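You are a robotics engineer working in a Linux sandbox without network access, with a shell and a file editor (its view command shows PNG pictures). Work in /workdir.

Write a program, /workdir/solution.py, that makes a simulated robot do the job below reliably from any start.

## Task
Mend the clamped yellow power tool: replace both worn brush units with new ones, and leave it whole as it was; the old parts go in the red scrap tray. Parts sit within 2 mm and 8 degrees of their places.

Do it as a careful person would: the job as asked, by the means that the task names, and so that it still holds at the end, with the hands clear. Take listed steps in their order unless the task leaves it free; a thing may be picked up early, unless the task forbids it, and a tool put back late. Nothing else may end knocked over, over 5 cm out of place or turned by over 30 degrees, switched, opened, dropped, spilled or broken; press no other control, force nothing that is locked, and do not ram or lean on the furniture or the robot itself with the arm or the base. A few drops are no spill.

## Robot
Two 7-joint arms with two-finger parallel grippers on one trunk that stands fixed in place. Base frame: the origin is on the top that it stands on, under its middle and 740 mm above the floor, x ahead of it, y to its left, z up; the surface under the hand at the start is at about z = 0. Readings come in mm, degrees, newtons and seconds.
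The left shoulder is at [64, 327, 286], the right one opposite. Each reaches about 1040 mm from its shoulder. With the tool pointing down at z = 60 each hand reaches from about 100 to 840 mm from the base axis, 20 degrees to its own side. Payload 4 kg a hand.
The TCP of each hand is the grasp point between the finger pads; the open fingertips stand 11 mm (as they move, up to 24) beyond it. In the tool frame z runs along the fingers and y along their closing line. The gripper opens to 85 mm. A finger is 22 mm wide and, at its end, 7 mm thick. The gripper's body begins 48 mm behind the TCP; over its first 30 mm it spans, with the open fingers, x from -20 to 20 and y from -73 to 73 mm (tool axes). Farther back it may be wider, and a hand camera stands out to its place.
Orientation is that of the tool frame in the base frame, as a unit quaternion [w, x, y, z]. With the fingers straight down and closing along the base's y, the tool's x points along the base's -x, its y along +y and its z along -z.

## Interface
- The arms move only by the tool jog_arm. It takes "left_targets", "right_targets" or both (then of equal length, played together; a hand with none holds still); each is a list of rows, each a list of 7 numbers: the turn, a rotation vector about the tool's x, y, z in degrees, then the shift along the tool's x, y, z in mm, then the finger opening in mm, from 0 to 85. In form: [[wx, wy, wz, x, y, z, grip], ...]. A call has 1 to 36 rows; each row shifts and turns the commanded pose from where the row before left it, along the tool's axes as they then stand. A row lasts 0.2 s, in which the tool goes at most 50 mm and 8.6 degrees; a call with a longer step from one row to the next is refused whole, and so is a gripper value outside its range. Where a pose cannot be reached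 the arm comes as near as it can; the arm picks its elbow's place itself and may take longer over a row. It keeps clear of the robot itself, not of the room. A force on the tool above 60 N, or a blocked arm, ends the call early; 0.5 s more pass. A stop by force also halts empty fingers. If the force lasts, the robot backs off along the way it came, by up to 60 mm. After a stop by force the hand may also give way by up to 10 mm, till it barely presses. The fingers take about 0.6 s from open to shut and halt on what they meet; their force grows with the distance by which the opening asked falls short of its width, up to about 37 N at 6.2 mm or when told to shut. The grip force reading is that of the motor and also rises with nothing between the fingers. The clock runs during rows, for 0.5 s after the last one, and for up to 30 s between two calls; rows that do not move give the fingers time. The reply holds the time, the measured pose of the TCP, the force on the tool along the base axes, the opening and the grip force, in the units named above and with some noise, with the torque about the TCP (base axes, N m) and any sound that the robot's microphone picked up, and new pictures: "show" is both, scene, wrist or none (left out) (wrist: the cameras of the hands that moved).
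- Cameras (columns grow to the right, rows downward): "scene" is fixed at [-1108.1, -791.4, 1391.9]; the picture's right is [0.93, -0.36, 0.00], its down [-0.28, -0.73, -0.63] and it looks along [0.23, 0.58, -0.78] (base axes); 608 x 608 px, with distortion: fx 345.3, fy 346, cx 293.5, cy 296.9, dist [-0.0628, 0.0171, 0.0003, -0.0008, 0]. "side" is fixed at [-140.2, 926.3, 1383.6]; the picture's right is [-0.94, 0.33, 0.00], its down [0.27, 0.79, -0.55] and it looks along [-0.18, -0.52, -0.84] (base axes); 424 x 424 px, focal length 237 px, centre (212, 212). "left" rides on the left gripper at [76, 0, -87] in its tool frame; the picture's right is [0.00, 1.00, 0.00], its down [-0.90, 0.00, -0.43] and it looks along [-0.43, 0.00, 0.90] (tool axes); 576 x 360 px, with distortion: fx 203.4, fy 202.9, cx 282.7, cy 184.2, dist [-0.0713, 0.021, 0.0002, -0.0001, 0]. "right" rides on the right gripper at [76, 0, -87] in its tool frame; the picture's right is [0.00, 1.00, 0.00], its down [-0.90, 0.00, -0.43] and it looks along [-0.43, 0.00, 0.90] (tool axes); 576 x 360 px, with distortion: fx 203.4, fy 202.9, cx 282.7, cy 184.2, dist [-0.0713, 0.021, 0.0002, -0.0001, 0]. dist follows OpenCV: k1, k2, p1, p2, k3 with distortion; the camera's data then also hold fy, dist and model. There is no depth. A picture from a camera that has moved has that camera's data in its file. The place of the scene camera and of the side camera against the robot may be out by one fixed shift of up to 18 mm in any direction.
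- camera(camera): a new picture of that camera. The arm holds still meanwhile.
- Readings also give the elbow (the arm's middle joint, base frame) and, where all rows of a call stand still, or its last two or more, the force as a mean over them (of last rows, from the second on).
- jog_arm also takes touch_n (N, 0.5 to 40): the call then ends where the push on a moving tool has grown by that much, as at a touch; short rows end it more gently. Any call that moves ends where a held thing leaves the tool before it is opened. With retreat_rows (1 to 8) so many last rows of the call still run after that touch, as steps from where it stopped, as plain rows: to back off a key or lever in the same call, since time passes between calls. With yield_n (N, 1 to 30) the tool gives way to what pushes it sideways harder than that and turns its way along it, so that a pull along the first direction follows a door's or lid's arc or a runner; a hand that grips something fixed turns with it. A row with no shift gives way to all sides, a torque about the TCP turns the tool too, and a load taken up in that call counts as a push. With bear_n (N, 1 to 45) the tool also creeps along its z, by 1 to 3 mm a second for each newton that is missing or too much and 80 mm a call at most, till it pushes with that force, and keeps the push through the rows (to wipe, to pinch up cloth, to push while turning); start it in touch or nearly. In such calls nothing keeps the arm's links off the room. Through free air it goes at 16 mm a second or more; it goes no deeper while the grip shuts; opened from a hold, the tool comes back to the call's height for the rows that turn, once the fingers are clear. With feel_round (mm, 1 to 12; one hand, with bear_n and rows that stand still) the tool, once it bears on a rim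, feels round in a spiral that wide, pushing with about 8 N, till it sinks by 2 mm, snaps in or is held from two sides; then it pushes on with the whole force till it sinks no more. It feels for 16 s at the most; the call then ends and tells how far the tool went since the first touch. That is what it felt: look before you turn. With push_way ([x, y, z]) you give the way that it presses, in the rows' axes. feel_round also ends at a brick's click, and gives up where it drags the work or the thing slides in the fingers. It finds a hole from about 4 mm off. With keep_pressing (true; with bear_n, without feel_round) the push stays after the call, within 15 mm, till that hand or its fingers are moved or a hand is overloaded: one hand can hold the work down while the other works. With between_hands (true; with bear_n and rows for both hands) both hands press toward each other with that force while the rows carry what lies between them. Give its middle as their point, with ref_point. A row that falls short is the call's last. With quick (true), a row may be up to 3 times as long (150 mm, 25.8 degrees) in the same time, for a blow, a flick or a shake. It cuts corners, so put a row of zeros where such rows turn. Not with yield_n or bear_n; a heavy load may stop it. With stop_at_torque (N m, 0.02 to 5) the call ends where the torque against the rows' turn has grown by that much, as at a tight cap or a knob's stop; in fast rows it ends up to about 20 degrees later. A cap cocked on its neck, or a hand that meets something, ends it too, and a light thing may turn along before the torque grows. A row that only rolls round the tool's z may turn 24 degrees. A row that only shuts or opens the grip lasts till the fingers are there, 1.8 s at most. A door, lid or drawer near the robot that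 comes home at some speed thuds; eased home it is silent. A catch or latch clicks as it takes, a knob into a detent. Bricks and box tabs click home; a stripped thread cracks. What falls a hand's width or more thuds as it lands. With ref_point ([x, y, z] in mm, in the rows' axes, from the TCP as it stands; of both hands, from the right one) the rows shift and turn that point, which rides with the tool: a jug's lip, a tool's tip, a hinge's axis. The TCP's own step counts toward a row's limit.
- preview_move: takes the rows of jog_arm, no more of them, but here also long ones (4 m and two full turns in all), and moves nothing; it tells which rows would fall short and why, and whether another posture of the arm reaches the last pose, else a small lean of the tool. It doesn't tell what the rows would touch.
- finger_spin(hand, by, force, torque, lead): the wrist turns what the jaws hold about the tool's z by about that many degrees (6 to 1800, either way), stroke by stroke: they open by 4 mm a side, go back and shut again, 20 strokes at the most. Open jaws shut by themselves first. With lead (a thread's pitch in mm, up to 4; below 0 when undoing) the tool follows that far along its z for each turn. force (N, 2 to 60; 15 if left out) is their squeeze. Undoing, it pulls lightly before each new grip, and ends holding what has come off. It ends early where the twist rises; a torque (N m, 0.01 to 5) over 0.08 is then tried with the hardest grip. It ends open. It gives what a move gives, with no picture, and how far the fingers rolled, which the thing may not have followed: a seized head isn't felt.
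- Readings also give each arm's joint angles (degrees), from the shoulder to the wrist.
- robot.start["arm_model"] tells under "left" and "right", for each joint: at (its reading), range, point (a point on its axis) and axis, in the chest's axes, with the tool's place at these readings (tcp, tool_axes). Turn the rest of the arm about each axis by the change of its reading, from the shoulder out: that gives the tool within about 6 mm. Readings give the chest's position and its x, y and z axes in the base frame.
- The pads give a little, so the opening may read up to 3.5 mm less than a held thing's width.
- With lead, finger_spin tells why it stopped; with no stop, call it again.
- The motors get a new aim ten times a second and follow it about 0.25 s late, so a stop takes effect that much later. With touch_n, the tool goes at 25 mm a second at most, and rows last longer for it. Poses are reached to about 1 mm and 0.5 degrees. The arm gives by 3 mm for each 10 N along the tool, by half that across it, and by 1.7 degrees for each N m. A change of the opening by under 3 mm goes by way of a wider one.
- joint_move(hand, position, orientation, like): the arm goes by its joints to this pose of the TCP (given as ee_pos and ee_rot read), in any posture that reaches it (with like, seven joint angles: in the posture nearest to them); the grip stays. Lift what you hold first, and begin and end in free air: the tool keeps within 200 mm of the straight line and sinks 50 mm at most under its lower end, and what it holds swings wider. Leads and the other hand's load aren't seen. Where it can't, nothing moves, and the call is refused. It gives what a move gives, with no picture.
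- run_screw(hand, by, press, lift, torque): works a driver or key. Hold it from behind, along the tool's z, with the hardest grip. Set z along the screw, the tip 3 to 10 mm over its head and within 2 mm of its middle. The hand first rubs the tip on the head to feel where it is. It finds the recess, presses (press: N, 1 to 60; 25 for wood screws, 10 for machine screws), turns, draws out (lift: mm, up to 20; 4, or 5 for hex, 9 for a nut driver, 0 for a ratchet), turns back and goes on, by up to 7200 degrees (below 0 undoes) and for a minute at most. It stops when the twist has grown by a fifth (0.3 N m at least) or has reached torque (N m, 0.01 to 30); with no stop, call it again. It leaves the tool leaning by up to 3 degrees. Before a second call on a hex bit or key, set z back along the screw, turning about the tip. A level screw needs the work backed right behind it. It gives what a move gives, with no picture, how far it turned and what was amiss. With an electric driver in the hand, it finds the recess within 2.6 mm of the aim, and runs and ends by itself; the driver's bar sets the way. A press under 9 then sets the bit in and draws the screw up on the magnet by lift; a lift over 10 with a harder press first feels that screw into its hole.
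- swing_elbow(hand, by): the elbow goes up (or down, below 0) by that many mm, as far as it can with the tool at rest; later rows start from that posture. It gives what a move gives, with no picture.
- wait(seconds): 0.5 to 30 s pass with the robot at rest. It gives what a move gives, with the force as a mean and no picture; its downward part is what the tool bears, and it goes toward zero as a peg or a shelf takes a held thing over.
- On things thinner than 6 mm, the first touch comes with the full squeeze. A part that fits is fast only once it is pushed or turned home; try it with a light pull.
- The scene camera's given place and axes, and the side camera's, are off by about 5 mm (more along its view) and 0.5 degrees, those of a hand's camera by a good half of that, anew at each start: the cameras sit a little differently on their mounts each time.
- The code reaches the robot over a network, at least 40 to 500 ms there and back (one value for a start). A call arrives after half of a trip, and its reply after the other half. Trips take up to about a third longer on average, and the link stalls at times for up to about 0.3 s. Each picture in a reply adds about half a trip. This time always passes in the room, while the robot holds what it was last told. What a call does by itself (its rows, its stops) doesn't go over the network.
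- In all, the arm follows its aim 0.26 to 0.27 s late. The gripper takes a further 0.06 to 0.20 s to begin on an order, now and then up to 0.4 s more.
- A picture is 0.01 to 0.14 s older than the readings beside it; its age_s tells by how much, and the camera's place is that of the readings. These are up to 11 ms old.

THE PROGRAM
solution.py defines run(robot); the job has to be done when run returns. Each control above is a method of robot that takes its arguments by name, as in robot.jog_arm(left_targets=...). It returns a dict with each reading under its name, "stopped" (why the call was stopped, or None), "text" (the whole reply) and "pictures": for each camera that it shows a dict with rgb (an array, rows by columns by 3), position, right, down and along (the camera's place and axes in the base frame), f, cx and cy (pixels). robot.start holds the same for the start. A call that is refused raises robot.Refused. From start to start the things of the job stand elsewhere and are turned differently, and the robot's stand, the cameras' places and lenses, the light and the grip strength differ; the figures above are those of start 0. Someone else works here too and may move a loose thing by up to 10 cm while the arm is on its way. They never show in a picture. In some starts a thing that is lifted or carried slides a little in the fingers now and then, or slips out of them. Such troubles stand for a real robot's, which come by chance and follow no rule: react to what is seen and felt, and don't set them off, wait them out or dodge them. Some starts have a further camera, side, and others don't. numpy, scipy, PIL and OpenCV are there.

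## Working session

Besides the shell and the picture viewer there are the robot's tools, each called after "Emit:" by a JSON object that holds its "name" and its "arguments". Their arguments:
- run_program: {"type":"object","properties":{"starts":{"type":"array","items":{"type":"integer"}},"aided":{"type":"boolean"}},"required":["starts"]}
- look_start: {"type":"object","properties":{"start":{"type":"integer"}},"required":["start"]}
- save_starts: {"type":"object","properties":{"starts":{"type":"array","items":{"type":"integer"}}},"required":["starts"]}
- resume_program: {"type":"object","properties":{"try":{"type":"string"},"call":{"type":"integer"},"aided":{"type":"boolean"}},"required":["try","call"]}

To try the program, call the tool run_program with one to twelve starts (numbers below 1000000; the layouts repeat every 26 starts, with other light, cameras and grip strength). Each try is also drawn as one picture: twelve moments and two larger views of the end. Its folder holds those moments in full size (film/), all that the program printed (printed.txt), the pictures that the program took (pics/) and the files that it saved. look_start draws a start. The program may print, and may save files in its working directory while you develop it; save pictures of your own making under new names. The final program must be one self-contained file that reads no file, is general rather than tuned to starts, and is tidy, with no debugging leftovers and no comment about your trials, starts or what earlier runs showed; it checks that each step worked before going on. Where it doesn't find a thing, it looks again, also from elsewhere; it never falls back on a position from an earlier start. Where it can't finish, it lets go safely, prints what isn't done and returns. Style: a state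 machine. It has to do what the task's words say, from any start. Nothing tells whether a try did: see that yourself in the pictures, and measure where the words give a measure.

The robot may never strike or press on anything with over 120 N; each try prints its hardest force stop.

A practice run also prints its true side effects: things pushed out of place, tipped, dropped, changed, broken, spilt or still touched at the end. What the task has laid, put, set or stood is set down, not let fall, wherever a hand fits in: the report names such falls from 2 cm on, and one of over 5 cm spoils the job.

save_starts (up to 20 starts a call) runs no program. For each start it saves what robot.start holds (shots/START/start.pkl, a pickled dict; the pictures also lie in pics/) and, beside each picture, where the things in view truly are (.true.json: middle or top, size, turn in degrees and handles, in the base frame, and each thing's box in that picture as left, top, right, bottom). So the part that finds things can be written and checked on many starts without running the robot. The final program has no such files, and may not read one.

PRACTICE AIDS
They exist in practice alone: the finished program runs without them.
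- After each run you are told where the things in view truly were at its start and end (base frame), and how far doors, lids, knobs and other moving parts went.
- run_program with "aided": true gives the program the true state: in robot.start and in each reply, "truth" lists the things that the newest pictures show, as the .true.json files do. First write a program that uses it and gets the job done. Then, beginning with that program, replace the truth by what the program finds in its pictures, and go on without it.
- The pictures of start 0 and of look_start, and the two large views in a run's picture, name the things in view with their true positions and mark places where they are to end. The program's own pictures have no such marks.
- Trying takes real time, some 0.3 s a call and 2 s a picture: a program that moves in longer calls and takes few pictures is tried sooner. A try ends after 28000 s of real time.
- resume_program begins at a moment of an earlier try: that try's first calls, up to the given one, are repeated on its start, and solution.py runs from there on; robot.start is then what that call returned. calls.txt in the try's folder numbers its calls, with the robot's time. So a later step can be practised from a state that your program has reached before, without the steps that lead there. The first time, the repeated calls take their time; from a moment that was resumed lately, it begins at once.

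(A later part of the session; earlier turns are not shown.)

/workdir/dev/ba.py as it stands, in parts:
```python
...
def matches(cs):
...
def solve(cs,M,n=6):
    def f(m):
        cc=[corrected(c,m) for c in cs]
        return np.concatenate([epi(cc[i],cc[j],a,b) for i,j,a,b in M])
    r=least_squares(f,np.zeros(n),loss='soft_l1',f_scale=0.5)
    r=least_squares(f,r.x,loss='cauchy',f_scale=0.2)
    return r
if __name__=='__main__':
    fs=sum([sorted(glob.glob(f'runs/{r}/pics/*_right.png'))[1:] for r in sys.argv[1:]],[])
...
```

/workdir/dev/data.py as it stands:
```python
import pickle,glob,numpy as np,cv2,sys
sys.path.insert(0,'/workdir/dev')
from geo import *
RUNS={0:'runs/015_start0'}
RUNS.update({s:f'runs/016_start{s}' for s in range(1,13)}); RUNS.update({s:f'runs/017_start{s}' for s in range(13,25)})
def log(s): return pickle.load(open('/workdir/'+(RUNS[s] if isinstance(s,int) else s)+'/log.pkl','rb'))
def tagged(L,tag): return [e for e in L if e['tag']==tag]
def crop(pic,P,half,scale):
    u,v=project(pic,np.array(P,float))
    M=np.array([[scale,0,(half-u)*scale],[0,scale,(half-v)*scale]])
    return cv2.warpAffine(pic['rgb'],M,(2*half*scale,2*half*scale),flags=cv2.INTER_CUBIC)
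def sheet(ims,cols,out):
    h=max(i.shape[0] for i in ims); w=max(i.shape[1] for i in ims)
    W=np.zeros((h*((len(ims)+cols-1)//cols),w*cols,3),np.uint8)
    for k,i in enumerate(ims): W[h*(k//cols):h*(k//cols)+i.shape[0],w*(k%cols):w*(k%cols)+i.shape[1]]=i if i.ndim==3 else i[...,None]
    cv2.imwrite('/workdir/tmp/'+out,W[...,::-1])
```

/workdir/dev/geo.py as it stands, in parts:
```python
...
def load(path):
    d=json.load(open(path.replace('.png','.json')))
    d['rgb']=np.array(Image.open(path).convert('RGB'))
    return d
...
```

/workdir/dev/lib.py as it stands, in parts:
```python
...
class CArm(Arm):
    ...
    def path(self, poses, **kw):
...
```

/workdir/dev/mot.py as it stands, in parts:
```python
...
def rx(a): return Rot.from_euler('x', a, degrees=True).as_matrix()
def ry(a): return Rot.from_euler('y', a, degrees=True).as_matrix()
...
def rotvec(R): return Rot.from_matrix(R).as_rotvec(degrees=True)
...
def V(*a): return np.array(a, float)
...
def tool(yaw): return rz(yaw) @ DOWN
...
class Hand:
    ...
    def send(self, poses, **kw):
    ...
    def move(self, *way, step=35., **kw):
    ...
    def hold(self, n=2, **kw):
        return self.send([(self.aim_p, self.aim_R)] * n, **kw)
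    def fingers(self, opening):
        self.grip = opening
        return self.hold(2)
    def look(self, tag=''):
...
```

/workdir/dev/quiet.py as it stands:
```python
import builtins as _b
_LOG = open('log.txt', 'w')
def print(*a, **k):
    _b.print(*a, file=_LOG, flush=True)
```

View /workdir/tmp/m1.png

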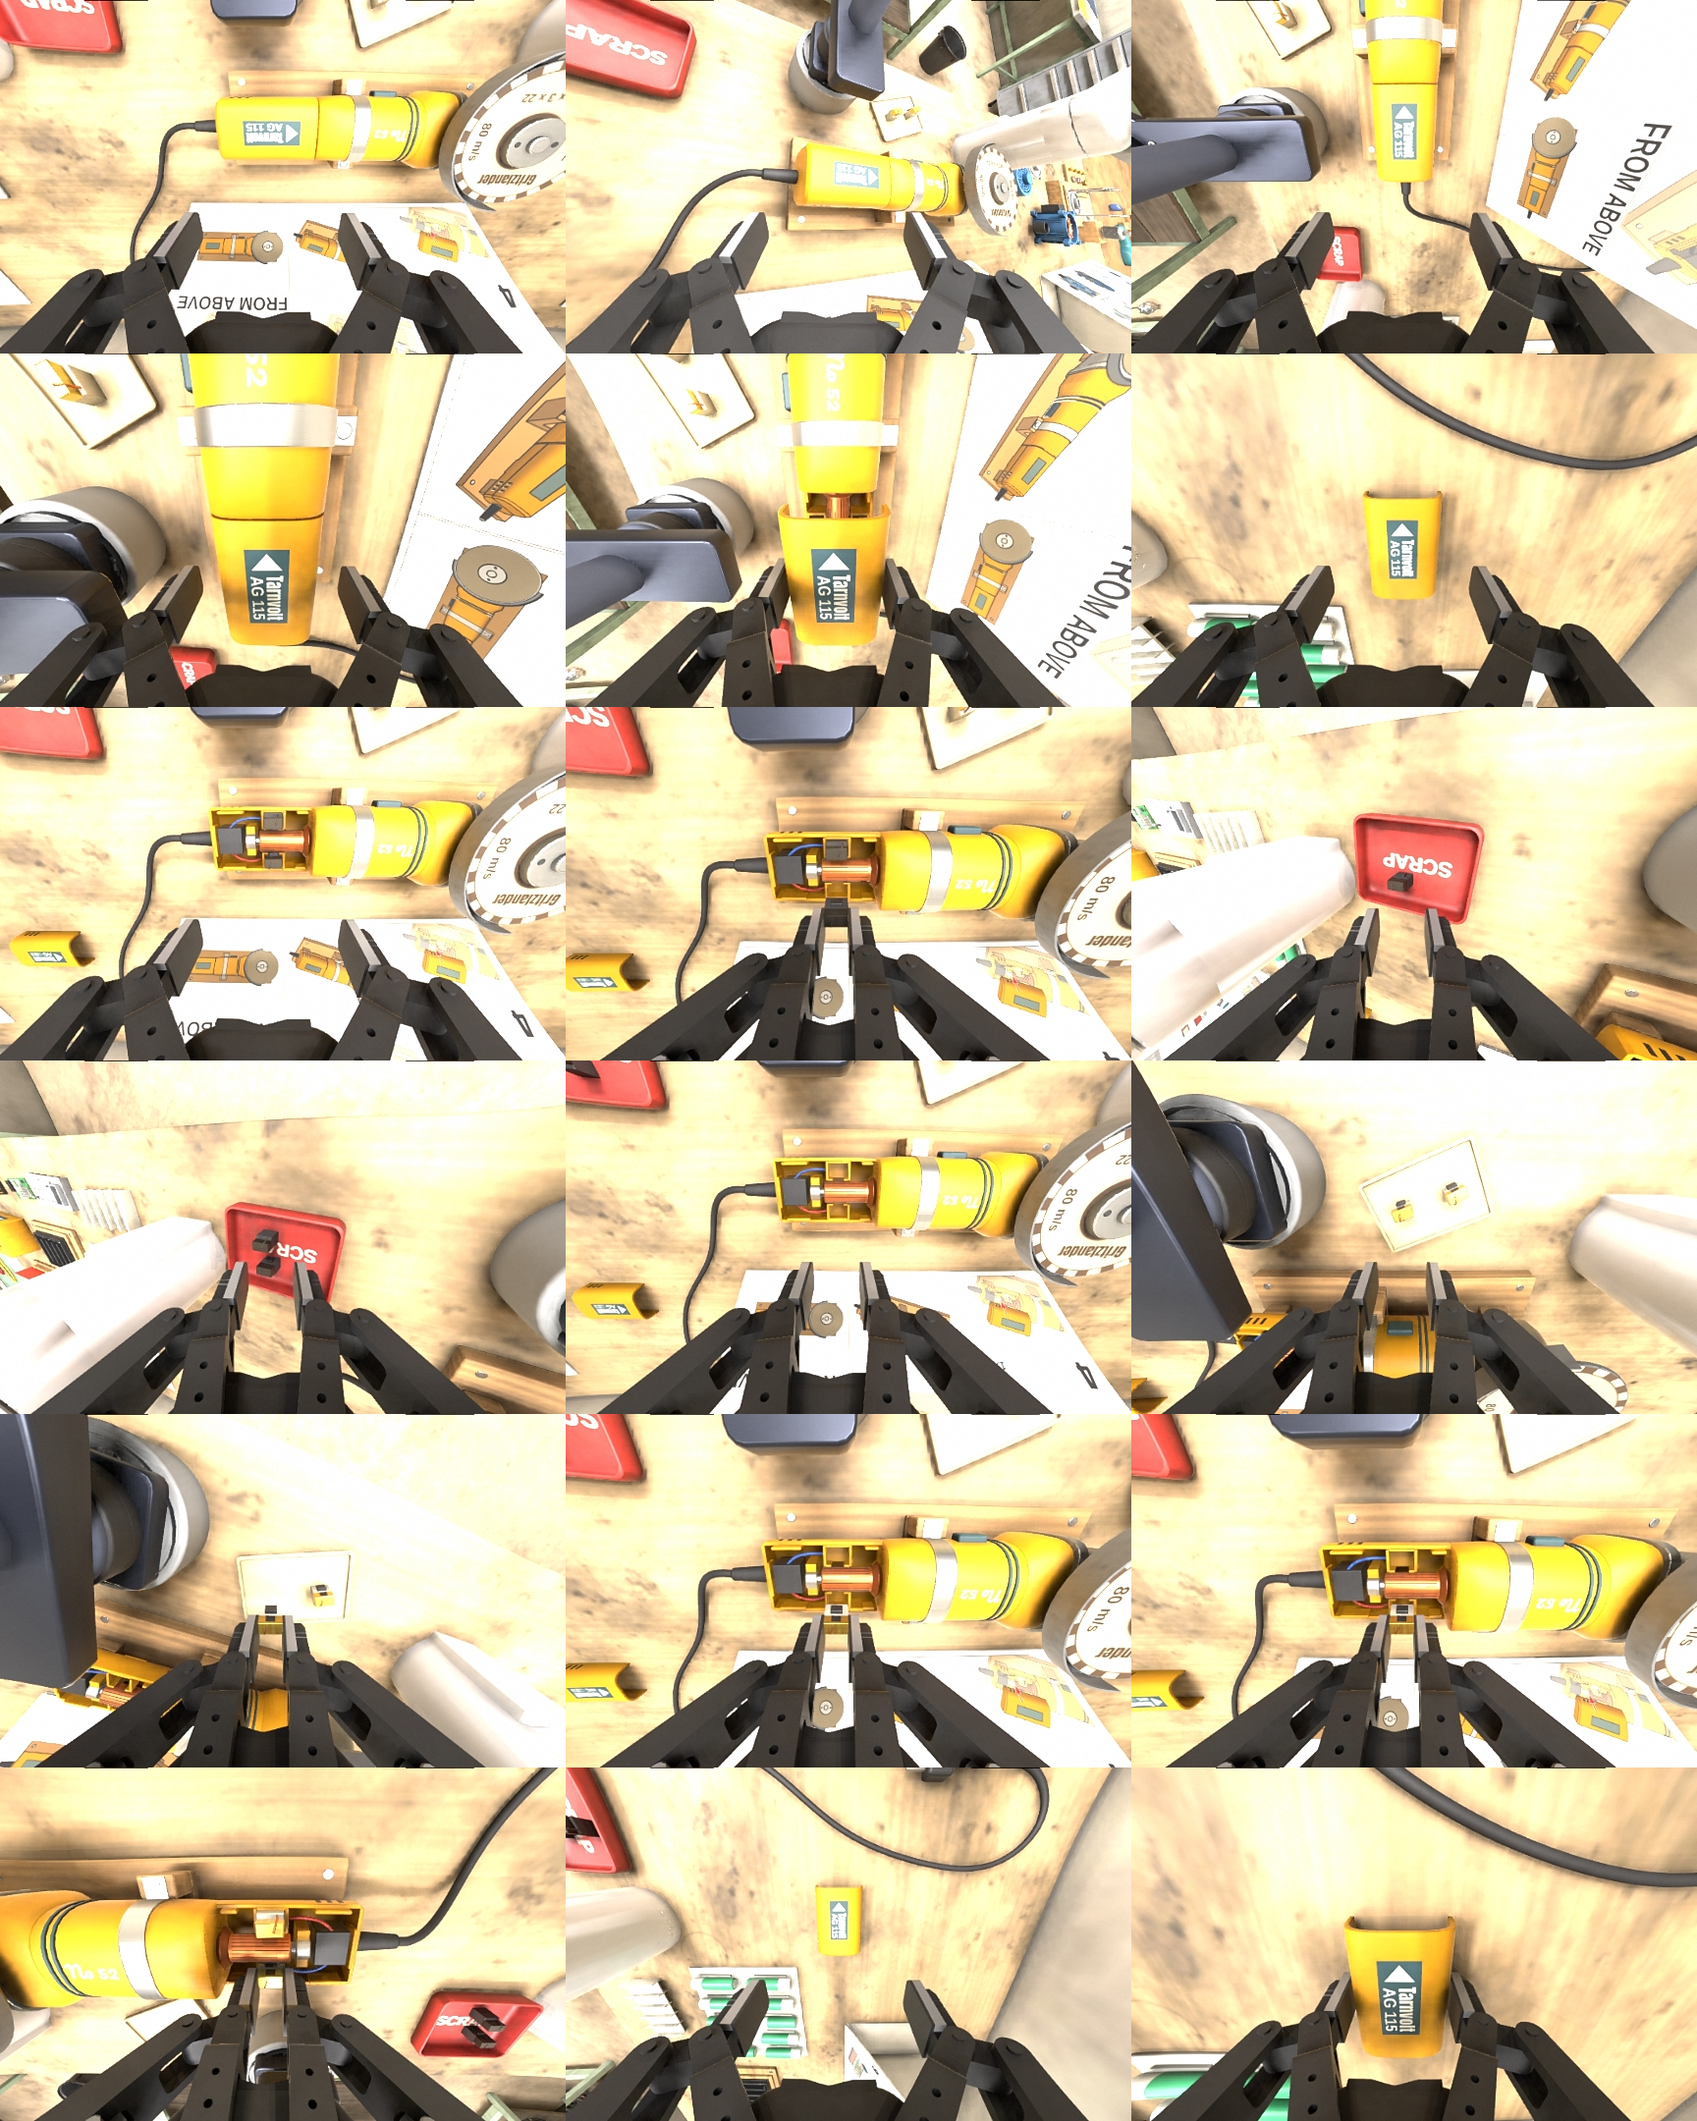

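```bash
cd /workdir; cat > dev/e10.py <<'E'
def prev(h, pts):
    rows = []; p, R = h.aim_p, h.aim_R
    for q, S in pts:
        rows.append([*map(float, rotvec(R.T @ S)), *map(float, R.T @ (q - p)), float(h.grip)]); p, R = q, S
    return h.robot.preview_move(**{h.name + '_targets': rows})
def run(robot):
    h = Hand(robot, 'right')
    h.grip = 32
    h.move((V(200, 0, 300), tool(0)), V(130, 90, 170), V(70, 165, 150))
    for p, R in [(V(23, 229, 45), tool(-10)), (V(0, 229, 45), tool(14)), (V(30, 110, 45), tool(0)), (V(0, 80, 45), tool(0)), (V(-60, 160, 45), tool(0))]:
        rep = prev(h, [(p + V(0, 0, 60), R), (p, R)]); print(p, {k: v for k, v in rep.items() if k != 'pictures'})
    for name, R in [('y0', tool(0)), ('y-25', tool(-25)), ('y25', tool(25)), ('p-25', ry(-25) @ tool(0)), ('y-90', tool(-90)), ('r20', rx(20) @ tool(0)), ('y-90r20', rx(20) @ tool(-90))]:
        print(name)
        for x in (70, 40, 10, -20, -50):
            line = ''
            for y in (70, 90, 110, 190, 205, 220, 235, 250, 265):
                p = V(x, y, 45)
                t = prev(h, [(p + V(0, 0, 60), R), (p, R)])['text']
                line += '. ' if 'short' not in t or 'no row' in t.lower() else 'X '
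            print('%4d' % x, line)
E
cat dev/quiet.py dev/mot.py dev/e10.py > solution.py; grep -n "snap\|pop" runs/016_start{1,6,7,10}/log.txt | cut -c1-130,240-; tail -14 runs/016_start1/calls.txt | cut -c1-150
```

```text
runs/016_start1/log.txt:32:t32.5 aim [150.7   5.   90. ] err [-1.3  1.1  0.4] [-0.3  0.  -0.2] f [-0.3 -0.5 -0.2] open 58.0 28.0  
runs/016_start1/log.txt:241:t208.7 aim [150.9   5.1  70. ] err [ 0.4 -0.2  8.3] [-0.2  0.2 -0.2] f [-0.3 -1.3  0.4] open 57.8 27.7w lies on the row's line, as far along as the tool got heard: snap
runs/016_start1/log.txt:245:t211.3 aim [150.9   5.1  78.3] err [ 0.4  0.8 -0.3] [ 0.3  0.1 -0.2] f [ 0.1  0.1 -1.2] open 84.9 0.0 
runs/016_start6/log.txt:37:t41.2 aim [150.7   5.   90. ] err [-0.1  0.9  0.3] [ 0.3 -0.3 -0.2] f [-0.3  0.3 -0.1] open 58.0 21.0  
runs/016_start6/log.txt:253:t274.4 aim [151.    5.2  69.5] err [ 0.1 -0.7  8.7] [ 0.2 -0.1 -0.1] f [-0.3 -2.6  1.6] open 58.0 20.3w lies on the row's line, as far along as the tool got heard: snap
runs/016_start6/log.txt:256:t278.6 aim [151.    5.2  78.2] err [ 0.1 -0.8 -0. ] [ 0.2 -0.1 -0.1] f [ 1.  -0.7 -0.5] open 85.4 0.0 
runs/016_start7/log.txt:34:t34.0 aim [150.7   5.   90. ] err [-1.   0.3 -0.4] [-0.1 -0.1 -0.1] f [-0.2  0.1 -0.2] open 58.2 26.5  
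runs/016_start7/log.txt:241:t220.0 aim [151.2   5.8  70.3] err [-0.2 -0.5  7.4] [-0.  -0.4  0.1] f [ 0.5 -0.3  0. ] open 57.9 27.0w lies on the row's line, as far along as the tool got heard: snap
runs/016_start7/log.txt:244:t223.0 aim [151.2   5.8  77.7] err [ 0.  -0.5 -0.1] [-0.  -0.1  0. ] f [-0.6  0.3 -0.1] open 85.0 0.1 
runs/016_start10/log.txt:30:t32.2 aim [150.7   5.   90. ] err [-0.5  0.   0. ] [-0.2  0.1  0.2] f [0.5 0.5 0. ] open 58.1 36.5  he
runs/016_start10/log.txt:242:t233.1 aim [150.9   4.9  70.2] err [0.  0.4 8.3] [ 0.6 -0.8  0. ] f [-0.2  0.6  0.9] open 57.9 37.6 slies on the row's line, as far along as the tool got heard: snap
runs/016_start10/log.txt:245:t235.8 aim [150.9   4.9  78.5] err [-0.4 -0.4 -0.3] [ 0.7 -0.9 -0.2] f [0.6 0.4 0.6] open 85.1 0.0  h
151 201.0 s jog_arm
152 201.8 s jog_arm
153 202.6 s jog_arm
154 204.6 s jog_arm
155 205.8 s jog_arm
156 205.9 s camera
157 208.7 s jog_arm
158 209.9 s jog_arm
159 210.0 s camera
160 211.3 s jog_arm
161 213.1 s jog_arm
162 213.2 s camera
163 217.0 s jog_arm
164 217.1 s camera
```

Emit:
{"name": "run_program", "arguments": {"starts": [21]}}

```text
start 21: the program ran to its end; ended at 162 s after 321 calls; force stops 0; side effects: none; picture: runs/018_start21/film.png
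truly, at the start (base frame, mm): tail cover middle [151.0, 5.0, 68.0], turned -90.0 degrees; scrap tray top [31.0, -210.0, 4.0], turned -93.0 degrees; grinder leaflet middle [447.0, 124.0, 133.0], turned -90.0 degrees; loose mains plug middle [427.0, -160.0, 12.0], turned -90.0 degrees; black mains lead middle [377.0, -194.0, 8.0]; stator middle [208.0, 645.0, 33.0], turned -90.0 degrees
truly, at the end (base frame, mm): new brush unit middle [5.0, 188.0, 17.0], turned -108.0 degrees; new brush unit middle [19.0, 230.0, 17.0], turned -100.0 degrees; tail cover middle [151.0, 5.0, 68.0], turned -90.0 degrees; scrap tray top [31.0, -210.0, 4.0], turned -93.0 degrees; spares tray middle [13.0, 209.0, 4.0], turned -104.0 degrees; grinder leaflet middle [447.0, 124.0, 133.0], turned -90.0 degrees; fan cowl middle [96.0, 525.0, 21.0], turned -90.0 degrees; red scrap tray middle [31.0, -210.0, 11.0], turned -93.0 degrees; stator middle [208.0, 645.0, 33.0], turned -90.0 degrees
```

```bash
cd /workdir; cat runs/018_start21/log.txt | cut -c1-700
```

```text
t5.0 aim [ 70. 165. 150.] err [ 0.8  0.4 -1. ] [-0.1  0.1 -0.1] f [0.  0.6 0.8] open 31.9 0.0  
[ 23. 229.  45.] {'stopped': None, 'text': 'right hand would fall short: row 1, 2 (row 1: the arm would meet the other arm; short by 26.0 mm and 3.0 degrees; no clear posture reaches the last pose from here; it does with the tool turned by [12.0, 9.0, 0.0] degrees about the base axes)', 'right hand would fall short': 'row 1, 2 (row 1: the arm would meet the other arm; short by 26.0 mm and 3.0 degrees; no clear posture reaches the last pose from here; it does with the tool turned by [12.0, 9.0, 0.0] degrees about the base axes)'}
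[  0. 229.  45.] {'stopped': None, 'text': 'every row is in reach', 'every row is in reach': ''}
[ 30. 110.  45.] {'stopped': None, 'text': 'every row is in reach', 'every row is in reach': ''}
[ 0. 80. 45.] {'stopped': None, 'text': "right hand would fall short: row 1, 2 (row 1: the arm would meet the robot's body; short by 5.0 mm and 0.0 degrees; no clear posture reaches the last pose from here)", 'right hand would fall short': "row 1, 2 (row 1: the arm would meet the robot's body; short by 5.0 mm and 0.0 degrees; no clear posture reaches the last pose from here)"}
[-60. 160.  45.] {'stopped': None, 'text': 'every row is in reach', 'every row is in reach': ''}
y0
  70 . . . . . X X X X 
  40 X . . . . X X X X 
  10 X . . . . . X X X 
 -20 X . . . . . . . X 
 -50 X . . . . . . . . 
y-25
  70 . . . . . X X X X 
  40 X . . . . X X X X 
  10 X . . . . . X X X 
 -20 X . . . . . . X X 
 -50 . . . . . . . . . 
y25
  70 X . . . . X X X X 
  40 X . . . . . X X X 
  10 X . . . . . . X X 
 -20 X . . . . . . . X 
 -50 X . . . . . . . . 
p-25
  70 X . . . . X X X X 
  40 X X . . . . X X X 
  10 X . . . . . . . X 
 -20 X . . . . . . . . 
 -50 . . . . . . . . . 
y-90
  70 . . . X X X X X X 
  40 . . . X X X X X X 
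  10 X . . . X X X X X 
 -20 X . . . . X X X X 
 -50 X . . . . . . . . 
r20
  70 X X . . . . . X X 
  40 X X X . . . . X X 
  10 X X X . . . . . X 
 -20 X X X . . . . . . 
 -50 X X X . . . . . . 
y-90r20
  70 . . . . . X X X X 
  40 . . . . . X X X X 
  10 X X . . . . X X X 
 -20 X X X . . . . . X 
 -50 X X X . . . . . . 
```

```bash
cd /workdir; cat > dev/e11.py <<'E'
def run(robot):
    h = Hand(robot, 'right')
    h.aim_R = tool(-90)
    h.grip = 0
    h.move(V(150.7, 5, 112)); h.hold(2)
    h.move(V(150.7, 5, 95), step=1, touch_n=2); h.hold(2)
    h.move(V(150.7, 5, 92), step=1, touch_n=15); h.hold(2)
    h.move(V(150.7, 5, 112)); h.look('x')
    h.move(V(150.7, 5, 95), step=1, touch_n=2); h.hold(2)
    h.move(V(150.7, 5, 125)); h.fingers(72)
    for k in range(4):
        h.move(V(150.7, 5, 80), step=8); h.fingers(45); h.hold(1)
        for i in range(12):
            h.send([(h.aim_p + V(0, 0, 0.4), h.aim_R)] + [(h.aim_p + V(0, 0, 0.4), h.aim_R)] * 3)
            if 'pop' in h.heard: break
        h.move(h.aim_p + V(0, 0, 4))
        h.move(V(150.7, 5, 70), step=1, touch_n=12)
        if k % 2: h.fingers(66)
        else:
            h.move(h.aim_p - V(0, 0, 1.5)); h.fingers(66)
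        h.look('y')
E
cat dev/quiet.py dev/mot.py dev/e11.py > solution.py; tail -5 runs/016_start4/calls.txt
```

```text
154 213.5 s jog_arm
155 215.4 s jog_arm
156 215.5 s camera
157 219.4 s jog_arm
158 219.6 s camera
```

Emit:
{"name": "resume_program", "arguments": {"try": "016_start1", "call": 161, "aided": true}}

```text
start 1: the program ran to its end; ended at 303 s after 65 calls; force stops 0; side effects: none; picture: runs/019_start1/film.png
truly, at the start (base frame, mm): tail cover middle [151.0, 5.0, 68.0], turned -90.0 degrees; scrap tray top [31.0, -210.0, 4.0], turned -93.0 degrees; grinder leaflet middle [439.0, 181.0, 133.0], turned -102.0 degrees; loose mains plug middle [427.0, -160.0, 12.0], turned -90.0 degrees; black mains lead middle [377.0, -194.0, 8.0]; stator middle [208.0, 645.0, 33.0], turned -90.0 degrees
truly, at the end (base frame, mm): tail cover middle [151.0, 5.0, 68.0], turned -90.0 degrees; worn brush unit middle [44.0, -219.0, 17.0], turned -90.0 degrees; worn brush unit middle [20.0, -220.0, 17.0], turned 90.0 degrees; scrap tray top [31.0, -210.0, 4.0], turned -93.0 degrees; spares tray middle [22.0, 187.0, 4.0], turned -74.0 degrees; red scrap tray middle [31.0, -210.0, 11.0], turned -93.0 degrees; black mains lead middle [377.0, -194.0, 8.0]; loose mains plug middle [427.0, -160.0, 12.0], turned -90.0 degrees; grinder leaflet middle [439.0, 181.0, 133.0], turned -102.0 degrees; battery cell middle [138.0, -428.0, 14.0], turned 180.0 degrees; battery cell middle [224.0, -428.0, 14.0], turned 0.0 degrees; stator middle [208.0, 645.0, 33.0], turned -90.0 degrees
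```

```bash
cd /workdir; cat runs/019_start1/log.txt | grep -v "worn" | sed 's/stopped in row.*got/STOP/' | cut -c1-170
```

```text
t213.3 aim [150.7   5.  112. ] err [ 0.3 -0.7 -1.1] [0.2 0.  0.5] f [-0.3  0.3 -0.2] open 0.0 22.3  
t214.4 aim [150.7   5.  112. ] err [ 0.3 -0.5 -0.9] [0.2 0.  0.5] f [0.5 0.2 0.1] open 0.0 21.8  
t216.7 aim [150.7   5.   95. ] err [ 0.3 -0.7  9.1] [0.1 0.1 0.5] f [-0.3 -0.3  0.5] open 0.0 18.0 STOP 
t217.7 aim [150.7   5.  104.1] err [ 0.5 -0.7 -0. ] [0.2 0.  0.5] f [-0.1  0.2  0. ] open 0.0 18.5  
t220.1 aim [150.7   5.   92. ] err [ 0.1 -1.3 12.1] [ 0.1 -0.1  0.5] f [ 0.4 -1.2  1.1] open 0.0 17.8 STOP heard: snap
t221.1 aim [150.7   5.  104.1] err [-1.  -0.5  0.2] [ 0.2 -0.1  0.5] f [0.  1.  1.1] open 0.0 17.9  
t222.3 aim [150.7   5.  112. ] err [-0.7 -1.  -0.3] [ 0.2 -0.1  0.5] f [0.6 0.1 0.1] open 0.0 21.5  
     T x tail cover [151.0, 5.0, 68.0] [89.0, 58.0, 24.0] yaw -90.0 tilt 0 [56.0, 80.0] rel [ 0.8  0.9 43.7]
t225.1 aim [150.7   5.   95. ] err [-0.3 -0.2  9.1] [ 0.1 -0.1  0.5] f [ 0.6 -0.9  0.5] open 0.0 18.4 STOP 
t226.1 aim [150.7   5.  104.1] err [ 0.8 -0.7  0.3] [ 0.2 -0.1  0.5] f [ 0.   0.6 -0.3] open 0.0 17.8  
t227.7 aim [150.7   5.  125. ] err [-0.8 -0.6 -0.3] [ 0.2 -0.1  0.5] f [ 0.   0.  -0.3] open 0.0 21.8  
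t229.3 aim [150.7   5.  125. ] err [-0.8 -0.5 -0.3] [ 0.2 -0.1  0.5] f [ 0.2  0.2 -0.4] open 72.7 0.0  
t231.5 aim [150.7   5.   80. ] err [-1.2 -0.8  0. ] [ 0.1 -0.1  0.5] f [1.5 0.9 0. ] open 72.7 0.1  
t233.0 aim [150.7   5.   80. ] err [ 0.2 -0.6  0.5] [ 0.2 -0.3  0.3] f [ 3.1 -1.1  0.8] open 58.1 27.8  
t233.8 aim [150.7   5.   80. ] err [ 0.2 -0.6  0.5] [ 0.2 -0.3  0.3] f [ 2.5 -0.6  1.5] open 58.1 27.3  
t235.3 aim [150.7   5.   80.4] err [ 0.2 -0.6  0.1] [ 0.2 -0.3  0.3] f [ 1.6 -0.9 -0.2] open 58.1 27.8  
t237.4 aim [150.7   5.   80.8] err [ 0.2 -0.6 -0.3] [ 0.2 -0.3  0.4] f [-0.8  0.5 -2.2] open 58.1 28.3  
t238.9 aim [150.7   5.   81.2] err [ 0.2 -0.6 -0.7] [ 0.2 -0.3  0.4] f [-0.4  0.4 -3.2] open 58.1 28.6  
t241.0 aim [150.7   5.   81.6] err [ 0.2 -1.   0.3] [ 0.1 -0.1  0.5] f [-0.7  0.3  0.7] open 58.1 28.3  heard: pop
t242.1 aim [150.7   5.   85.6] err [ 0.1 -0.9 -0.6] [ 0.2 -0.1  0.5] f [-0.8 -0.9  0.3] open 58.1 27.8  
t244.9 aim [150.7   5.   70. ] err [ 0.2 -0.6 10.6] [ 0.2 -0.3  0.4] f [0.2 2.4 0.9] open 58.1 27.7 STOP heard: snap
t245.7 aim [150.7   5.   79.1] err [ 0.2 -0.6  1.5] [ 0.2 -0.3  0.4] f [0.3 1.  4.9] open 58.1 27.5  
t247.3 aim [150.7   5.   79.1] err [ 0.2 -0.6  1.4] [ 0.2 -0.2  0.4] f [ 0.1  0.6 -0.4] open 66.0 0.1  
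     T y tail cover [151.0, 5.0, 68.0] [89.0, 58.0, 24.0] yaw -90.0 tilt 0 [56.0, 80.0] rel [ 0.5  0.1 12.5]
t248.3 aim [150.7   5.   80. ] err [ 0.2 -0.6  0.6] [ 0.2 -0.2  0.4] f [ 0.  -0.6  0.2] open 66.0 0.0  
t249.5 aim [150.7   5.   80. ] err [ 0.2 -0.6  0.7] [ 0.2 -0.2  0.4] f [0.1 0.2 0.5] open 57.9 27.7  
t250.3 aim [150.7   5.   80. ] err [ 0.2 -0.6  0.7] [ 0.2 -0.2  0.4] f [-0.5  0.3  0.7] open 57.9 28.2  
t251.7 aim [150.7   5.   80.4] err [ 0.2 -0.6  0.3] [ 0.2 -0.2  0.4] f [0.1 0.6 0.6] open 57.9 28.1  
t253.1 aim [150.7   5.   80.8] err [ 0.2 -0.6 -0.1] [ 0.2 -0.2  0.4] f [-0.7  0.  -3.2] open 57.9 28.2  
t254.5 aim [150.7   5.   81.2] err [ 0.2 -0.6 -0.5] [ 0.2 -0.2  0.4] f [-0.1  1.  -3.7] open 57.9 27.5  
t255.9 aim [150.7   5.   81.6] err [ 0.2 -0.6 -0.9] [ 0.2 -0.3  0.4] f [ 2.7 -0.9 -6.1] open 57.9 28.4  
t257.4 aim [150.7   5.   82. ] err [ 0.2 -0.6 -1.3] [ 0.2 -0.3  0.4] f [ 2.2 -0.6 -4.9] open 57.9 28.0  
t258.8 aim [150.7   5.   82.4] err [ 0.  -1.3  0.4] [ 0.3 -0.3  0.4] f [ 0.8  1.5 -0.1] open 57.9 27.8  heard: pop
t259.8 aim [150.7   5.   86.4] err [-0.1 -1.4  0.4] [ 0.2 -0.2  0.4] f [ 0.6 -0.7  0. ] open 57.9 27.8  
t262.6 aim [150.7   5.   70. ] err [ 0.1 -0.5 10.6] [ 0.2 -0.3  0.4] f [0.1 0.  0.5] open 57.9 28.2 STOP heard: snap
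t264.1 aim [150.7   5.   80.6] err [ 0.1 -0.6 -0. ] [ 0.2 -0.3  0.4] f [0.1 0.2 0.8] open 65.9 0.1  
     T y tail cover [151.0, 5.0, 68.0] [89.0, 58.0, 24.0] yaw -90.0 tilt 0 [56.0, 80.0] rel [ 0.6  0.1 12.6]
t265.0 aim [150.7   5.   80. ] err [ 0.1 -0.5  0.6] [ 0.2 -0.3  0.4] f [ 0.7 -0.1  0.2] open 65.9 0.0  
t266.4 aim [150.7   5.   80. ] err [ 0.2 -0.6 -0.3] [ 0.2 -0.3  0.4] f [ 0.6 -0.2  0.6] open 58.1 27.9  
t267.2 aim [150.7   5.   80. ] err [ 0.2 -0.6 -0.3] [ 0.2 -0.3  0.4] f [ 0.4 -0.4  1.6] open 58.1 28.0  
t269.4 aim [150.7   5.   80.4] err [ 0.2 -0.6 -0.7] [ 0.2 -0.3  0.4] f [-0.7  0.3 -0.4] open 58.1 27.8  
t270.8 aim [150.7   5.   80.8] err [ 0.2 -0.6 -1.1] [ 0.2 -0.3  0.4] f [ 0.   1.7 -3.4] open 58.1 27.5  
t272.3 aim [150.7   5.   81.2] err [ 0.2 -0.6 -1.5] [ 0.2 -0.3  0.4] f [-0.5  0.4 -3.2] open 58.1 27.6  
t274.4 aim [150.7   5.   81.6] err [ 0.  -1.   0.4] [ 0.2 -0.3  0.4] f [-0.6  0.  -0.4] open 58.1 27.7  heard: pop
t275.7 aim [150.7   5.   85.6] err [-0.1 -1.1  1. ] [ 0.3 -0.3  0.4] f [ 0.1  0.3 -0.8] open 58.1 27.8  
t278.8 aim [150.7   5.   70. ] err [ 0.2 -0.8  9.7] [ 0.2 -0.3  0.3] f [-0.1  0.6  1. ] open 58.1 27.5 STOP heard: snap
t279.6 aim [150.7   5.   78.2] err [ 0.2 -0.8  1.5] [ 0.3 -0.3  0.3] f [2.7 1.  2.7] open 58.1 27.6  
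t280.8 aim [150.7   5.   78.2] err [-0.1 -1.6 -0.5] [ 0.3 -0.3  0.3] f [0.5 0.3 0.1] open 65.9 0.1  
     T y tail cover [151.0, 5.0, 68.0] [89.0, 58.0, 24.0] yaw -90.0 tilt 0 [56.0, 80.0] rel [1.5 0.4 9.7]
t281.9 aim [150.7   5.   80. ] err [-0.2 -1.6  1.1] [ 0.3 -0.3  0.3] f [ 0.7 -1.  -0.7] open 65.9 0.1  
t283.4 aim [150.7   5.   80. ] err [ 0.2 -1.6  1.2] [ 0.2 -0.4  0.2] f [ 1.7 -0.5 -0.2] open 58.1 28.4  
t284.2 aim [150.7   5.   80. ] err [ 0.2 -1.6  1.2] [ 0.2 -0.4  0.2] f [2.6 0.4 0.4] open 58.1 27.9  
t285.6 aim [150.7   5.   80.4] err [ 0.2 -1.6  0.8] [ 0.2 -0.4  0.2] f [0.2 0.2 0.2] open 58.1 27.4  
t287.0 aim [150.7   5.   80.8] err [ 0.2 -1.6  0.4] [ 0.2 -0.4  0.2] f [ 0.  -0.2 -0.4] open 58.1 27.7  
t288.4 aim [150.7   5.   81.2] err [ 0.2 -1.6 -0. ] [ 0.2 -0.4  0.2] f [-1.6 -1.4 -1.6] open 58.1 27.9  
t289.8 aim [150.7   5.   81.6] err [ 0.2 -1.6 -0.4] [ 0.2 -0.4  0.2] f [-1.  -1.4 -2.2] open 58.1 27.8  
t291.2 aim [150.7   5.   82. ] err [ 0.2 -1.6 -0.8] [ 0.2 -0.4  0.2] f [-2.2 -3.  -1.1] open 58.1 27.1  
t292.6 aim [150.7   5.   82.4] err [ 0.2 -1.6 -1.2] [ 0.2 -0.4  0.2] f [ 0.2 -4.6 -1.8] open 58.1 27.6  
t294.0 aim [150.7   5.   82.8] err [ 0.2 -1.6 -1.6] [ 0.2 -0.4  0.2] f [-0.2 -4.5 -1.1] open 58.1 27.9  
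t295.4 aim [150.7   5.   83.2] err [ 0.2 -1.6 -1.9] [ 0.2 -0.4  0.2] f [ 0.8 -2.8 -5.2] open 58.1 27.6  
t296.9 aim [150.7   5.   83.6] err [ 0.1 -0.8  0.7] [ 0.2 -0.3  0.2] f [-0.7 -2.4 -0.6] open 58.1 27.8  heard: pop
t297.9 aim [150.7   5.   87.6] err [ 0.7 -0.7  0.8] [ 0.2 -0.3  0.3] f [ 0.2 -3.6 -1.2] open 58.1 27.8  
t301.2 aim [150.7   5.   70. ] err [ 0.3 -1.6 11.2] [ 0.2 -0.4  0.3] f [ 2.1 -2.5  1.3] open 58.1 27.4 STOP heard: snap
t302.4 aim [150.7   5.   81.2] err [-0.7 -0.2  0.3] [0.2 0.1 0.3] f [-0.8 -0.1 -0.4] open 66.1 0.1  
     T y tail cover [151.0, 5.0, 68.0] [89.0, 58.0, 24.0] yaw -90.0 tilt 0 [56.0, 80.0] rel [ 0.1  1.  13.5]
```

```bash
cd /workdir; cat > dev/c1.py <<'E'
import sys,time; sys.path.insert(0,'/workdir/dev')
from data import *
import ba
out={}
for s in range(25):
    L=log(s); cs=[e['pic'] for e in L[:7]]
    t=time.time(); M=ba.matches(cs); r=ba.solve(cs,M,6); t=time.time()-t
    cs2=[e['pic'] for e in L if e['tag'] in('survey','cal','cover_near','open','empty','spares','scrap','both_in','end','worn_near','cover_done')]
    M2=ba.matches(cs2); r2=ba.solve(cs2,M2,6); r3=ba.solve(cs2,M2,9)
    out[s]=(r.x,r2.x,r3.x)
    print(s,sum(len(m[2]) for m in M),np.round(r.x,2),'%.2f %.1fs'%(np.median(abs(r.fun)),t),'| diff',np.round(r.x-r2.x,2),sum(len(m[2]) for m in M2),'|',np.round(r3.x[6:],2),flush=True)
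pickle.dump(out,open('/workdir/tmp/cal.pkl','wb'))
E
python3 dev/c1.py
```

```text
0 1126 [ 0.06 -1.96 13.14 -0.02 -0.25 -0.05] 0.15 0.9s | diff [ 0.06 -0.13 -0.05 -0.03 -0.02  0.03] 3977 | [ 0.07 -0.25 -0.29]
1 1108 [-1.78  0.45 -3.16 -0.15  0.15  0.26] 0.14 0.7s | diff [ 0.02  0.01  0.04  0.01 -0.03  0.06] 4655 | [ 0.23 -0.6  -0.6 ]
2 1034 [-0.28 -0.09 -6.97  0.07  0.13  0.13] 0.16 0.8s | diff [ 0.02 -0.1  -0.36 -0.04 -0.01  0.01] 4258 | [-0.07 -0.37 -0.27]
3 1186 [-2.1  -1.31 -0.87 -0.24  0.24 -0.01] 0.14 0.9s | diff [ 0.12 -0.14  0.2  -0.02 -0.03  0.03] 4851 | [ 0.21 -0.77 -0.52]
4 1202 [-0.89 -1.5  -1.54  0.18  0.1   0.36] 0.14 0.9s | diff [ 0.04 -0.11  0.04 -0.03 -0.03  0.06] 4901 | [-0.04 -0.59 -0.8 ]
5 1064 [-0.37 -0.9  -4.21 -0.36  0.31 -0.18] 0.15 0.9s | diff [ 0.05 -0.15 -0.11 -0.04 -0.01 -0.02] 4805 | [-0.06 -0.67 -0.45]
6 592 [ 4.81  0.44 -0.78  0.02  0.04 -0.04] 0.16 0.7s | diff [ 0.04  0.02  0.14  0.01 -0.02  0.03] 2641 | [-0.05 -0.98 -0.42]
7 993 [ 1.78 -0.98 -0.4  -0.03 -0.08  0.12] 0.12 0.8s | diff [-0.01  0.11  0.    0.03 -0.   -0.  ] 4082 | [ 0.14 -0.39 -0.17]
8 990 [ 2.27  2.27 -0.18 -0.16  0.48  0.41] 0.14 0.8s | diff [ 0.02 -0.01  0.24  0.01 -0.04  0.14] 3792 | [-0.02 -0.54 -0.14]
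9 944 [ 2.79 -2.2   5.29  0.09 -0.04 -0.16] 0.12 0.7s | diff [-0.01  0.03  0.4   0.02 -0.02  0.06] 3504 | [ 0.08 -0.35 -0.62]
10 1144 [ 1.7  -2.15 -5.54 -0.45  0.28  0.11] 0.16 0.8s | diff [ 0.16 -0.14 -0.24 -0.05 -0.01 -0.08] 4082 | [-0.   -0.51 -0.69]
11 1130 [0.41 2.77 2.5  0.26 0.02 0.11] 0.15 0.8s | diff [-0.02 -0.05  0.01 -0.01  0.02 -0.1 ] 4161 | [ 0.1  -0.43  0.07]
12 1026 [ 1.67  0.61  2.09 -0.16  0.16 -0.08] 0.12 0.7s | diff [ 0.   -0.13  0.24 -0.03 -0.    0.01] 3953 | [ 0.29 -0.38 -1.05]
13 1108 [-0.59 -1.05 -2.54 -0.1   0.14  0.25] 0.21 0.9s | diff [-0.1  -0.04 -0.2  -0.01 -0.02  0.  ] 4707 | [-0.29 -0.64 -1.1 ]
14 989 [ 0.38 -0.47  2.29 -0.32 -0.13  0.25] 0.17 0.7s | diff [ 0.07  0.03  0.1   0.02 -0.02  0.  ] 3283 | [ 0.14 -0.46 -0.5 ]
15 1090 [ 1.22 -1.85 -2.28 -0.09 -0.05 -0.03] 0.16 0.8s | diff [ 0.01 -0.01 -0.04 -0.01  0.01 -0.06] 4160 | [ 0.17 -0.18 -0.46]
16 1116 [-2.03 -0.68 -2.64 -0.01  0.31  0.21] 0.14 0.7s | diff [-0.05  0.02  0.3   0.02  0.    0.05] 2558 | [ 0.19 -0.79 -0.4 ]
17 1173 [-0.87 -1.37  2.63 -0.22  0.15  0.36] 0.18 0.8s | diff [ 0.07  0.04  0.38  0.05 -0.05  0.05] 4640 | [-0.29 -0.72 -0.38]
18 1047 [-0.66 -0.1   2.27 -0.07 -0.05 -0.08] 0.15 1.0s | diff [ 0.07 -0.04 -0.19 -0.03  0.   -0.05] 3704 | [ 0.02 -0.51 -0.06]
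19 1070 [-0.97  1.81  2.47  0.35 -0.24  0.06] 0.14 0.8s | diff [-0.01 -0.03  0.11  0.01  0.01 -0.01] 3885 | [ 0.38 -0.25 -0.07]
20 1255 [-1.66  1.08  1.38  0.28 -0.09  0.27] 0.13 0.9s | diff [ 0.02 -0.06  0.36 -0.02 -0.01  0.07] 5308 | [-0.14 -0.28 -0.27]
21 798 [-1.9   0.28 -1.08  0.15  0.13  0.29] 0.12 0.7s | diff [ 0.04  0.15  0.36  0.05  0.01 -0.05] 2120 | [ 0.15 -0.44  0.23]
22 983 [-0.57 -0.35  7.89  0.    0.19  0.1 ] 0.13 0.8s | diff [-0.04  0.04 -0.01  0.01 -0.    0.05] 3636 | [ 0.09 -0.46 -0.4 ]
23 1061 [ 1.83 -1.09  0.15 -0.14  0.01  0.01] 0.12 0.9s | diff [ 0.03  0.05 -0.15  0.01 -0.01  0.02] 4285 | [ 0.12 -0.46 -0.33]
24 990 [-2.77  0.19 -1.04  0.42  0.09  0.06] 0.14 0.7s | diff [-0.01 -0.18  0.3  -0.04 -0.01  0.05] 4092 | [-0.26 -0.34 -0.95]
```

```bash
cd /workdir; cat > dev/v0.py <<'E'
import itertools
import cv2
import numpy as np
from scipy.optimize import least_squares
from scipy.spatial.transform import Rotation
from scipy.special import ndtr

def vec(*values): return np.array(values, float)
def unit(v): return v / np.linalg.norm(v, axis=-1, keepdims=True)
def turn(*degrees): return Rotation.from_rotvec(degrees, degrees=True).as_matrix()
def rotvec(R): return Rotation.from_matrix(R).as_rotvec(degrees=True)
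def pose(p=(0, 0, 0), R=np.eye(3)):
    T = np.eye(4); T[:3, :3], T[:3, 3] = R, p
    return T
def apply(T, points): return np.asarray(points, float) @ T[:3, :3].T + T[:3, 3]
inv = np.linalg.inv

class View:
    def __init__(self, picture, mount=np.zeros(6)):
        self.rgb = picture['rgb']
        u, _, v = np.linalg.svd(np.array([picture[k] for k in ('right', 'down', 'along')], float).T)
        self.given = pose(picture['position'], u @ v)
        self.K = np.array([[picture['f'], 0, picture['cx'] - 0.5], [0, picture.get('fy', picture['f']), picture['cy'] - 0.5], [0, 0, 1]])
        self.dist = np.array(picture.get('dist', np.zeros(5)), float)
        self.remount(mount)
    def remount(self, mount):
        self.T = self.given @ pose(mount[:3], turn(*mount[3:]))
        self.eye = self.T[:3, 3]
    def project(self, points):
        q = (np.asarray(points, float) - self.eye) @ self.T[:3, :3]
        depth = np.maximum(q[..., 2], 1e-3)
        x, y = np.clip(q[..., 0] / depth, -3, 3), np.clip(q[..., 1] / depth, -3, 3)
        k1, k2, p1, p2, k3 = self.dist
        r = x * x + y * y
        s = 1 + r * (k1 + r * (k2 + r * k3))
        x, y = x * s + 2 * p1 * x * y + p2 * (r + 2 * x * x), y * s + 2 * p2 * x * y + p1 * (r + 2 * y * y)
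        return np.stack([self.K[0, 0] * x + self.K[0, 2], self.K[1, 1] * y + self.K[1, 2]], -1)
    def bearings(self, pixels):
        flat = cv2.undistortPointsIter(np.asarray(pixels, float).reshape(-1, 1, 2), self.K, self.dist, None, None, (cv2.TERM_CRITERIA_COUNT, 20, 0)).reshape(-1, 2)
        return unit(np.c_[flat, np.ones(len(flat))])
    def on_level(self, pixels, z):
        rays = self.bearings(pixels) @ self.T[:3, :3].T
        return self.eye + rays * ((z - self.eye[2]) / np.minimum(rays[:, 2], -1e-3))[:, None]
    def sample(self, points):
        uv = self.project(points).astype(np.float32)
        return cv2.remap(self.rgb, uv[..., 0], uv[..., 1], cv2.INTER_CUBIC)

def calibrate(views):
    sift = cv2.SIFT_create(contrastThreshold=0.015, enable_precise_upscale=True)
    found = []
    for view in views:
        grey = cv2.cvtColor(view.rgb, cv2.COLOR_RGB2GRAY)
        mask = np.zeros_like(grey); mask[4:int(0.6 * len(grey)), 4:-4] = 255
        keys, descriptors = sift.detectAndCompute(grey, mask)
        if len(keys) > 1: found.append((view, view.bearings([k.pt for k in keys]), descriptors))
    pairs = []
    for (a, rays_a, of_a), (b, rays_b, of_b) in itertools.combinations(found, 2):
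        good = [m for m, rival in cv2.BFMatcher().knnMatch(of_a, of_b, k=2) if m.distance < 0.7 * rival.distance]
        if len(good) >= 5 and np.linalg.norm(a.eye - b.eye) > 25:
            pairs.append((a, b, rays_a[[m.queryIdx for m in good]], rays_b[[m.trainIdx for m in good]]))
    def misses(mount):
        for view in views: view.remount(mount)
        out = []
        for a, b, rays_a, rays_b in pairs:
            rays_a, rays_b = rays_a @ a.T[:3, :3].T, rays_b @ b.T[:3, :3].T
            across_a, across_b = np.cross(b.eye - a.eye, rays_a), np.cross(b.eye - a.eye, rays_b)
            out.append(a.K[0, 0] * (across_a * rays_b).sum(1) / np.sqrt((across_a ** 2 + across_b ** 2).sum(1)))
        return np.concatenate(out)
    mount = np.zeros(6)
    for scale in (3., 0.7, 0.2):
        mount = least_squares(misses, mount, loss='cauchy', f_scale=scale).x
    return mount, int((np.abs(misses(mount)) < 0.5).sum())
E
cat > dev/c2.py <<'E'
import sys,time; sys.path.insert(0,'/workdir/dev')
from data import log,tagged,sheet,pickle
from v0 import *
M={}
for s in range(25):
    L=log(s); m,n=calibrate([View(e['pic']) for e in L[:7]])
    m2,n2=calibrate([View(e['pic']) for e in L if e['tag'] in('survey','cal','cover_near','open','empty','spares','scrap','both_in','end','worn_near','cover_done')])
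    M[s]=(m,m2); print(s,n,np.round(m,2),np.round(m-m2,2),flush=True)
pickle.dump(M,open('/workdir/tmp/cal.pkl','wb'))
E
python3 dev/c2.py; cat > dev/c3.py <<'E'
import sys,time; sys.path.insert(0,'/workdir/dev')
from data import log,tagged,sheet,pickle
from v0 import *
M=pickle.load(open('/workdir/tmp/cal.pkl','rb'))
def plane(xs,ys,z):
    X,Y=np.meshgrid(xs,ys,indexing='ij'); return np.stack([X,Y,np.full_like(X,z)],-1)
def mark(im,xs,ys,step=10):
    im=np.ascontiguousarray(np.clip(im,0,255).astype(np.uint8))
    for x in np.arange(np.ceil(xs.min()/step)*step,xs.max(),step):
        r=int(np.argmin(abs(xs-x))); cv2.putText(im,'%g'%x,(0,r+4),0,0.4,(0,255,255),1)
        for y in np.arange(np.ceil(ys.min()/step)*step,ys.max(),step):
            c=int(np.argmin(abs(ys-y))); cv2.circle(im,(c,r),1,(0,255,255),-1); cv2.putText(im,'%g'%y,(c-8,12),0,0.4,(0,255,255),1)
    return im
if __name__=='__main__':
    xs=np.arange(186,115,-0.125); ys=np.arange(56,-48,-0.125); out=[]
    for tag,k,z in (('cal',0,80.),('cover_near',0,80.),('open',1,71.),('empty',0,56.5)):
        acc=[]
        for s in range(25):
            if s==6: continue
            v=View(tagged(log(s),tag)[k]['pic'],M[s][1]); acc.append(v.sample(plane(xs,ys,z)).astype(np.float32))
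        out.append(mark(np.mean(acc,0)*1.3,xs,ys))
    sheet(out,2,'m1.png')
E
python3 dev/c3.py
```

```text
0 960 [-0.14 -2.11 13.23  0.08 -0.31 -0.11] [ 0.06 -0.1  -0.08 -0.03 -0.01  0.01]
1 964 [-1.98  0.31 -3.11 -0.05  0.09  0.21] [ 0.01  0.07 -0.06  0.01 -0.02  0.04]
2 824 [-0.56 -0.3  -6.97  0.15  0.09  0.07] [-0.03 -0.06 -0.5  -0.04  0.01 -0.  ]
3 1002 [-2.31 -1.47 -0.78 -0.14  0.18 -0.07] [ 0.09 -0.08  0.11 -0.01 -0.02  0.01]
4 1048 [-1.11 -1.66 -1.46  0.28  0.04  0.31] [-0.02 -0.05 -0.06 -0.02 -0.01  0.04]
5 910 [-0.6  -1.07 -4.09 -0.26  0.25 -0.23] [ 0.02 -0.12 -0.16 -0.04 -0.   -0.05]
6 466 [ 4.57  0.29 -0.77  0.11 -0.   -0.12] [ 0.03  0.05  0.1   0.02 -0.01 -0.  ]
7 848 [ 1.57 -1.14 -0.31  0.07 -0.14  0.08] [-0.1   0.14 -0.1   0.03  0.03 -0.02]
8 832 [ 2.06  2.11 -0.1  -0.07  0.42  0.36] [-0.    0.04  0.38  0.03 -0.03  0.16]
9 824 [ 2.56 -2.34  5.35  0.19 -0.09 -0.22] [ 0.01  0.1   0.34  0.04 -0.02  0.06]
10 980 [ 1.47 -2.29 -5.46 -0.34  0.22  0.07] [ 0.07 -0.09 -0.25 -0.04  0.02 -0.11]
11 945 [ 0.21  2.6   2.56  0.35 -0.04  0.04] [-0.07 -0.05 -0.07 -0.02  0.05 -0.14]
12 896 [ 1.47  0.49  2.24 -0.05  0.09 -0.13] [-0.04 -0.09  0.21 -0.02  0.01 -0.  ]
13 886 [-0.8  -1.21 -2.47  0.    0.08  0.21] [-0.18 -0.02 -0.27 -0.    0.01 -0.01]
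14 832 [ 0.13 -0.61  2.41 -0.22 -0.18  0.2 ] [ 0.06  0.09  0.06  0.04 -0.02  0.  ]
15 907 [ 0.99 -2.04 -2.3  -0.01 -0.1  -0.09] [-0.08 -0.01 -0.25 -0.02  0.05 -0.12]
16 944 [-2.23 -0.83 -2.58  0.09  0.25  0.15] [-0.06  0.03  0.19  0.02  0.01  0.01]
17 990 [-1.11 -1.59  2.6  -0.14  0.1   0.28] [ 0.02  0.05  0.3   0.04 -0.02  0.03]
18 875 [-0.86 -0.23  2.37  0.04 -0.11 -0.13] [ 0.05  0.02 -0.25 -0.02  0.02 -0.07]
19 893 [-1.16  1.6   2.5   0.43 -0.3  -0.01] [-0.04 -0.02  0.1   0.01  0.03 -0.04]
20 1083 [-1.88  0.91  1.49  0.37 -0.15  0.22] [-0.03 -0.03  0.27 -0.02  0.01  0.06]
21 672 [-2.07  0.08 -1.01  0.24  0.07  0.22] [ 0.07  0.18  0.2   0.05  0.01 -0.09]
22 815 [-0.77 -0.48  7.96  0.11  0.12  0.06] [-0.09  0.08 -0.07  0.02  0.02  0.04]
23 922 [ 1.62 -1.22  0.26 -0.03 -0.05 -0.04] [ 0.    0.09 -0.16  0.02  0.    0.  ]
24 838 [-3.    0.05 -0.99  0.52  0.03 -0.  ] [-0.06 -0.13  0.24 -0.04  0.01  0.02]
```

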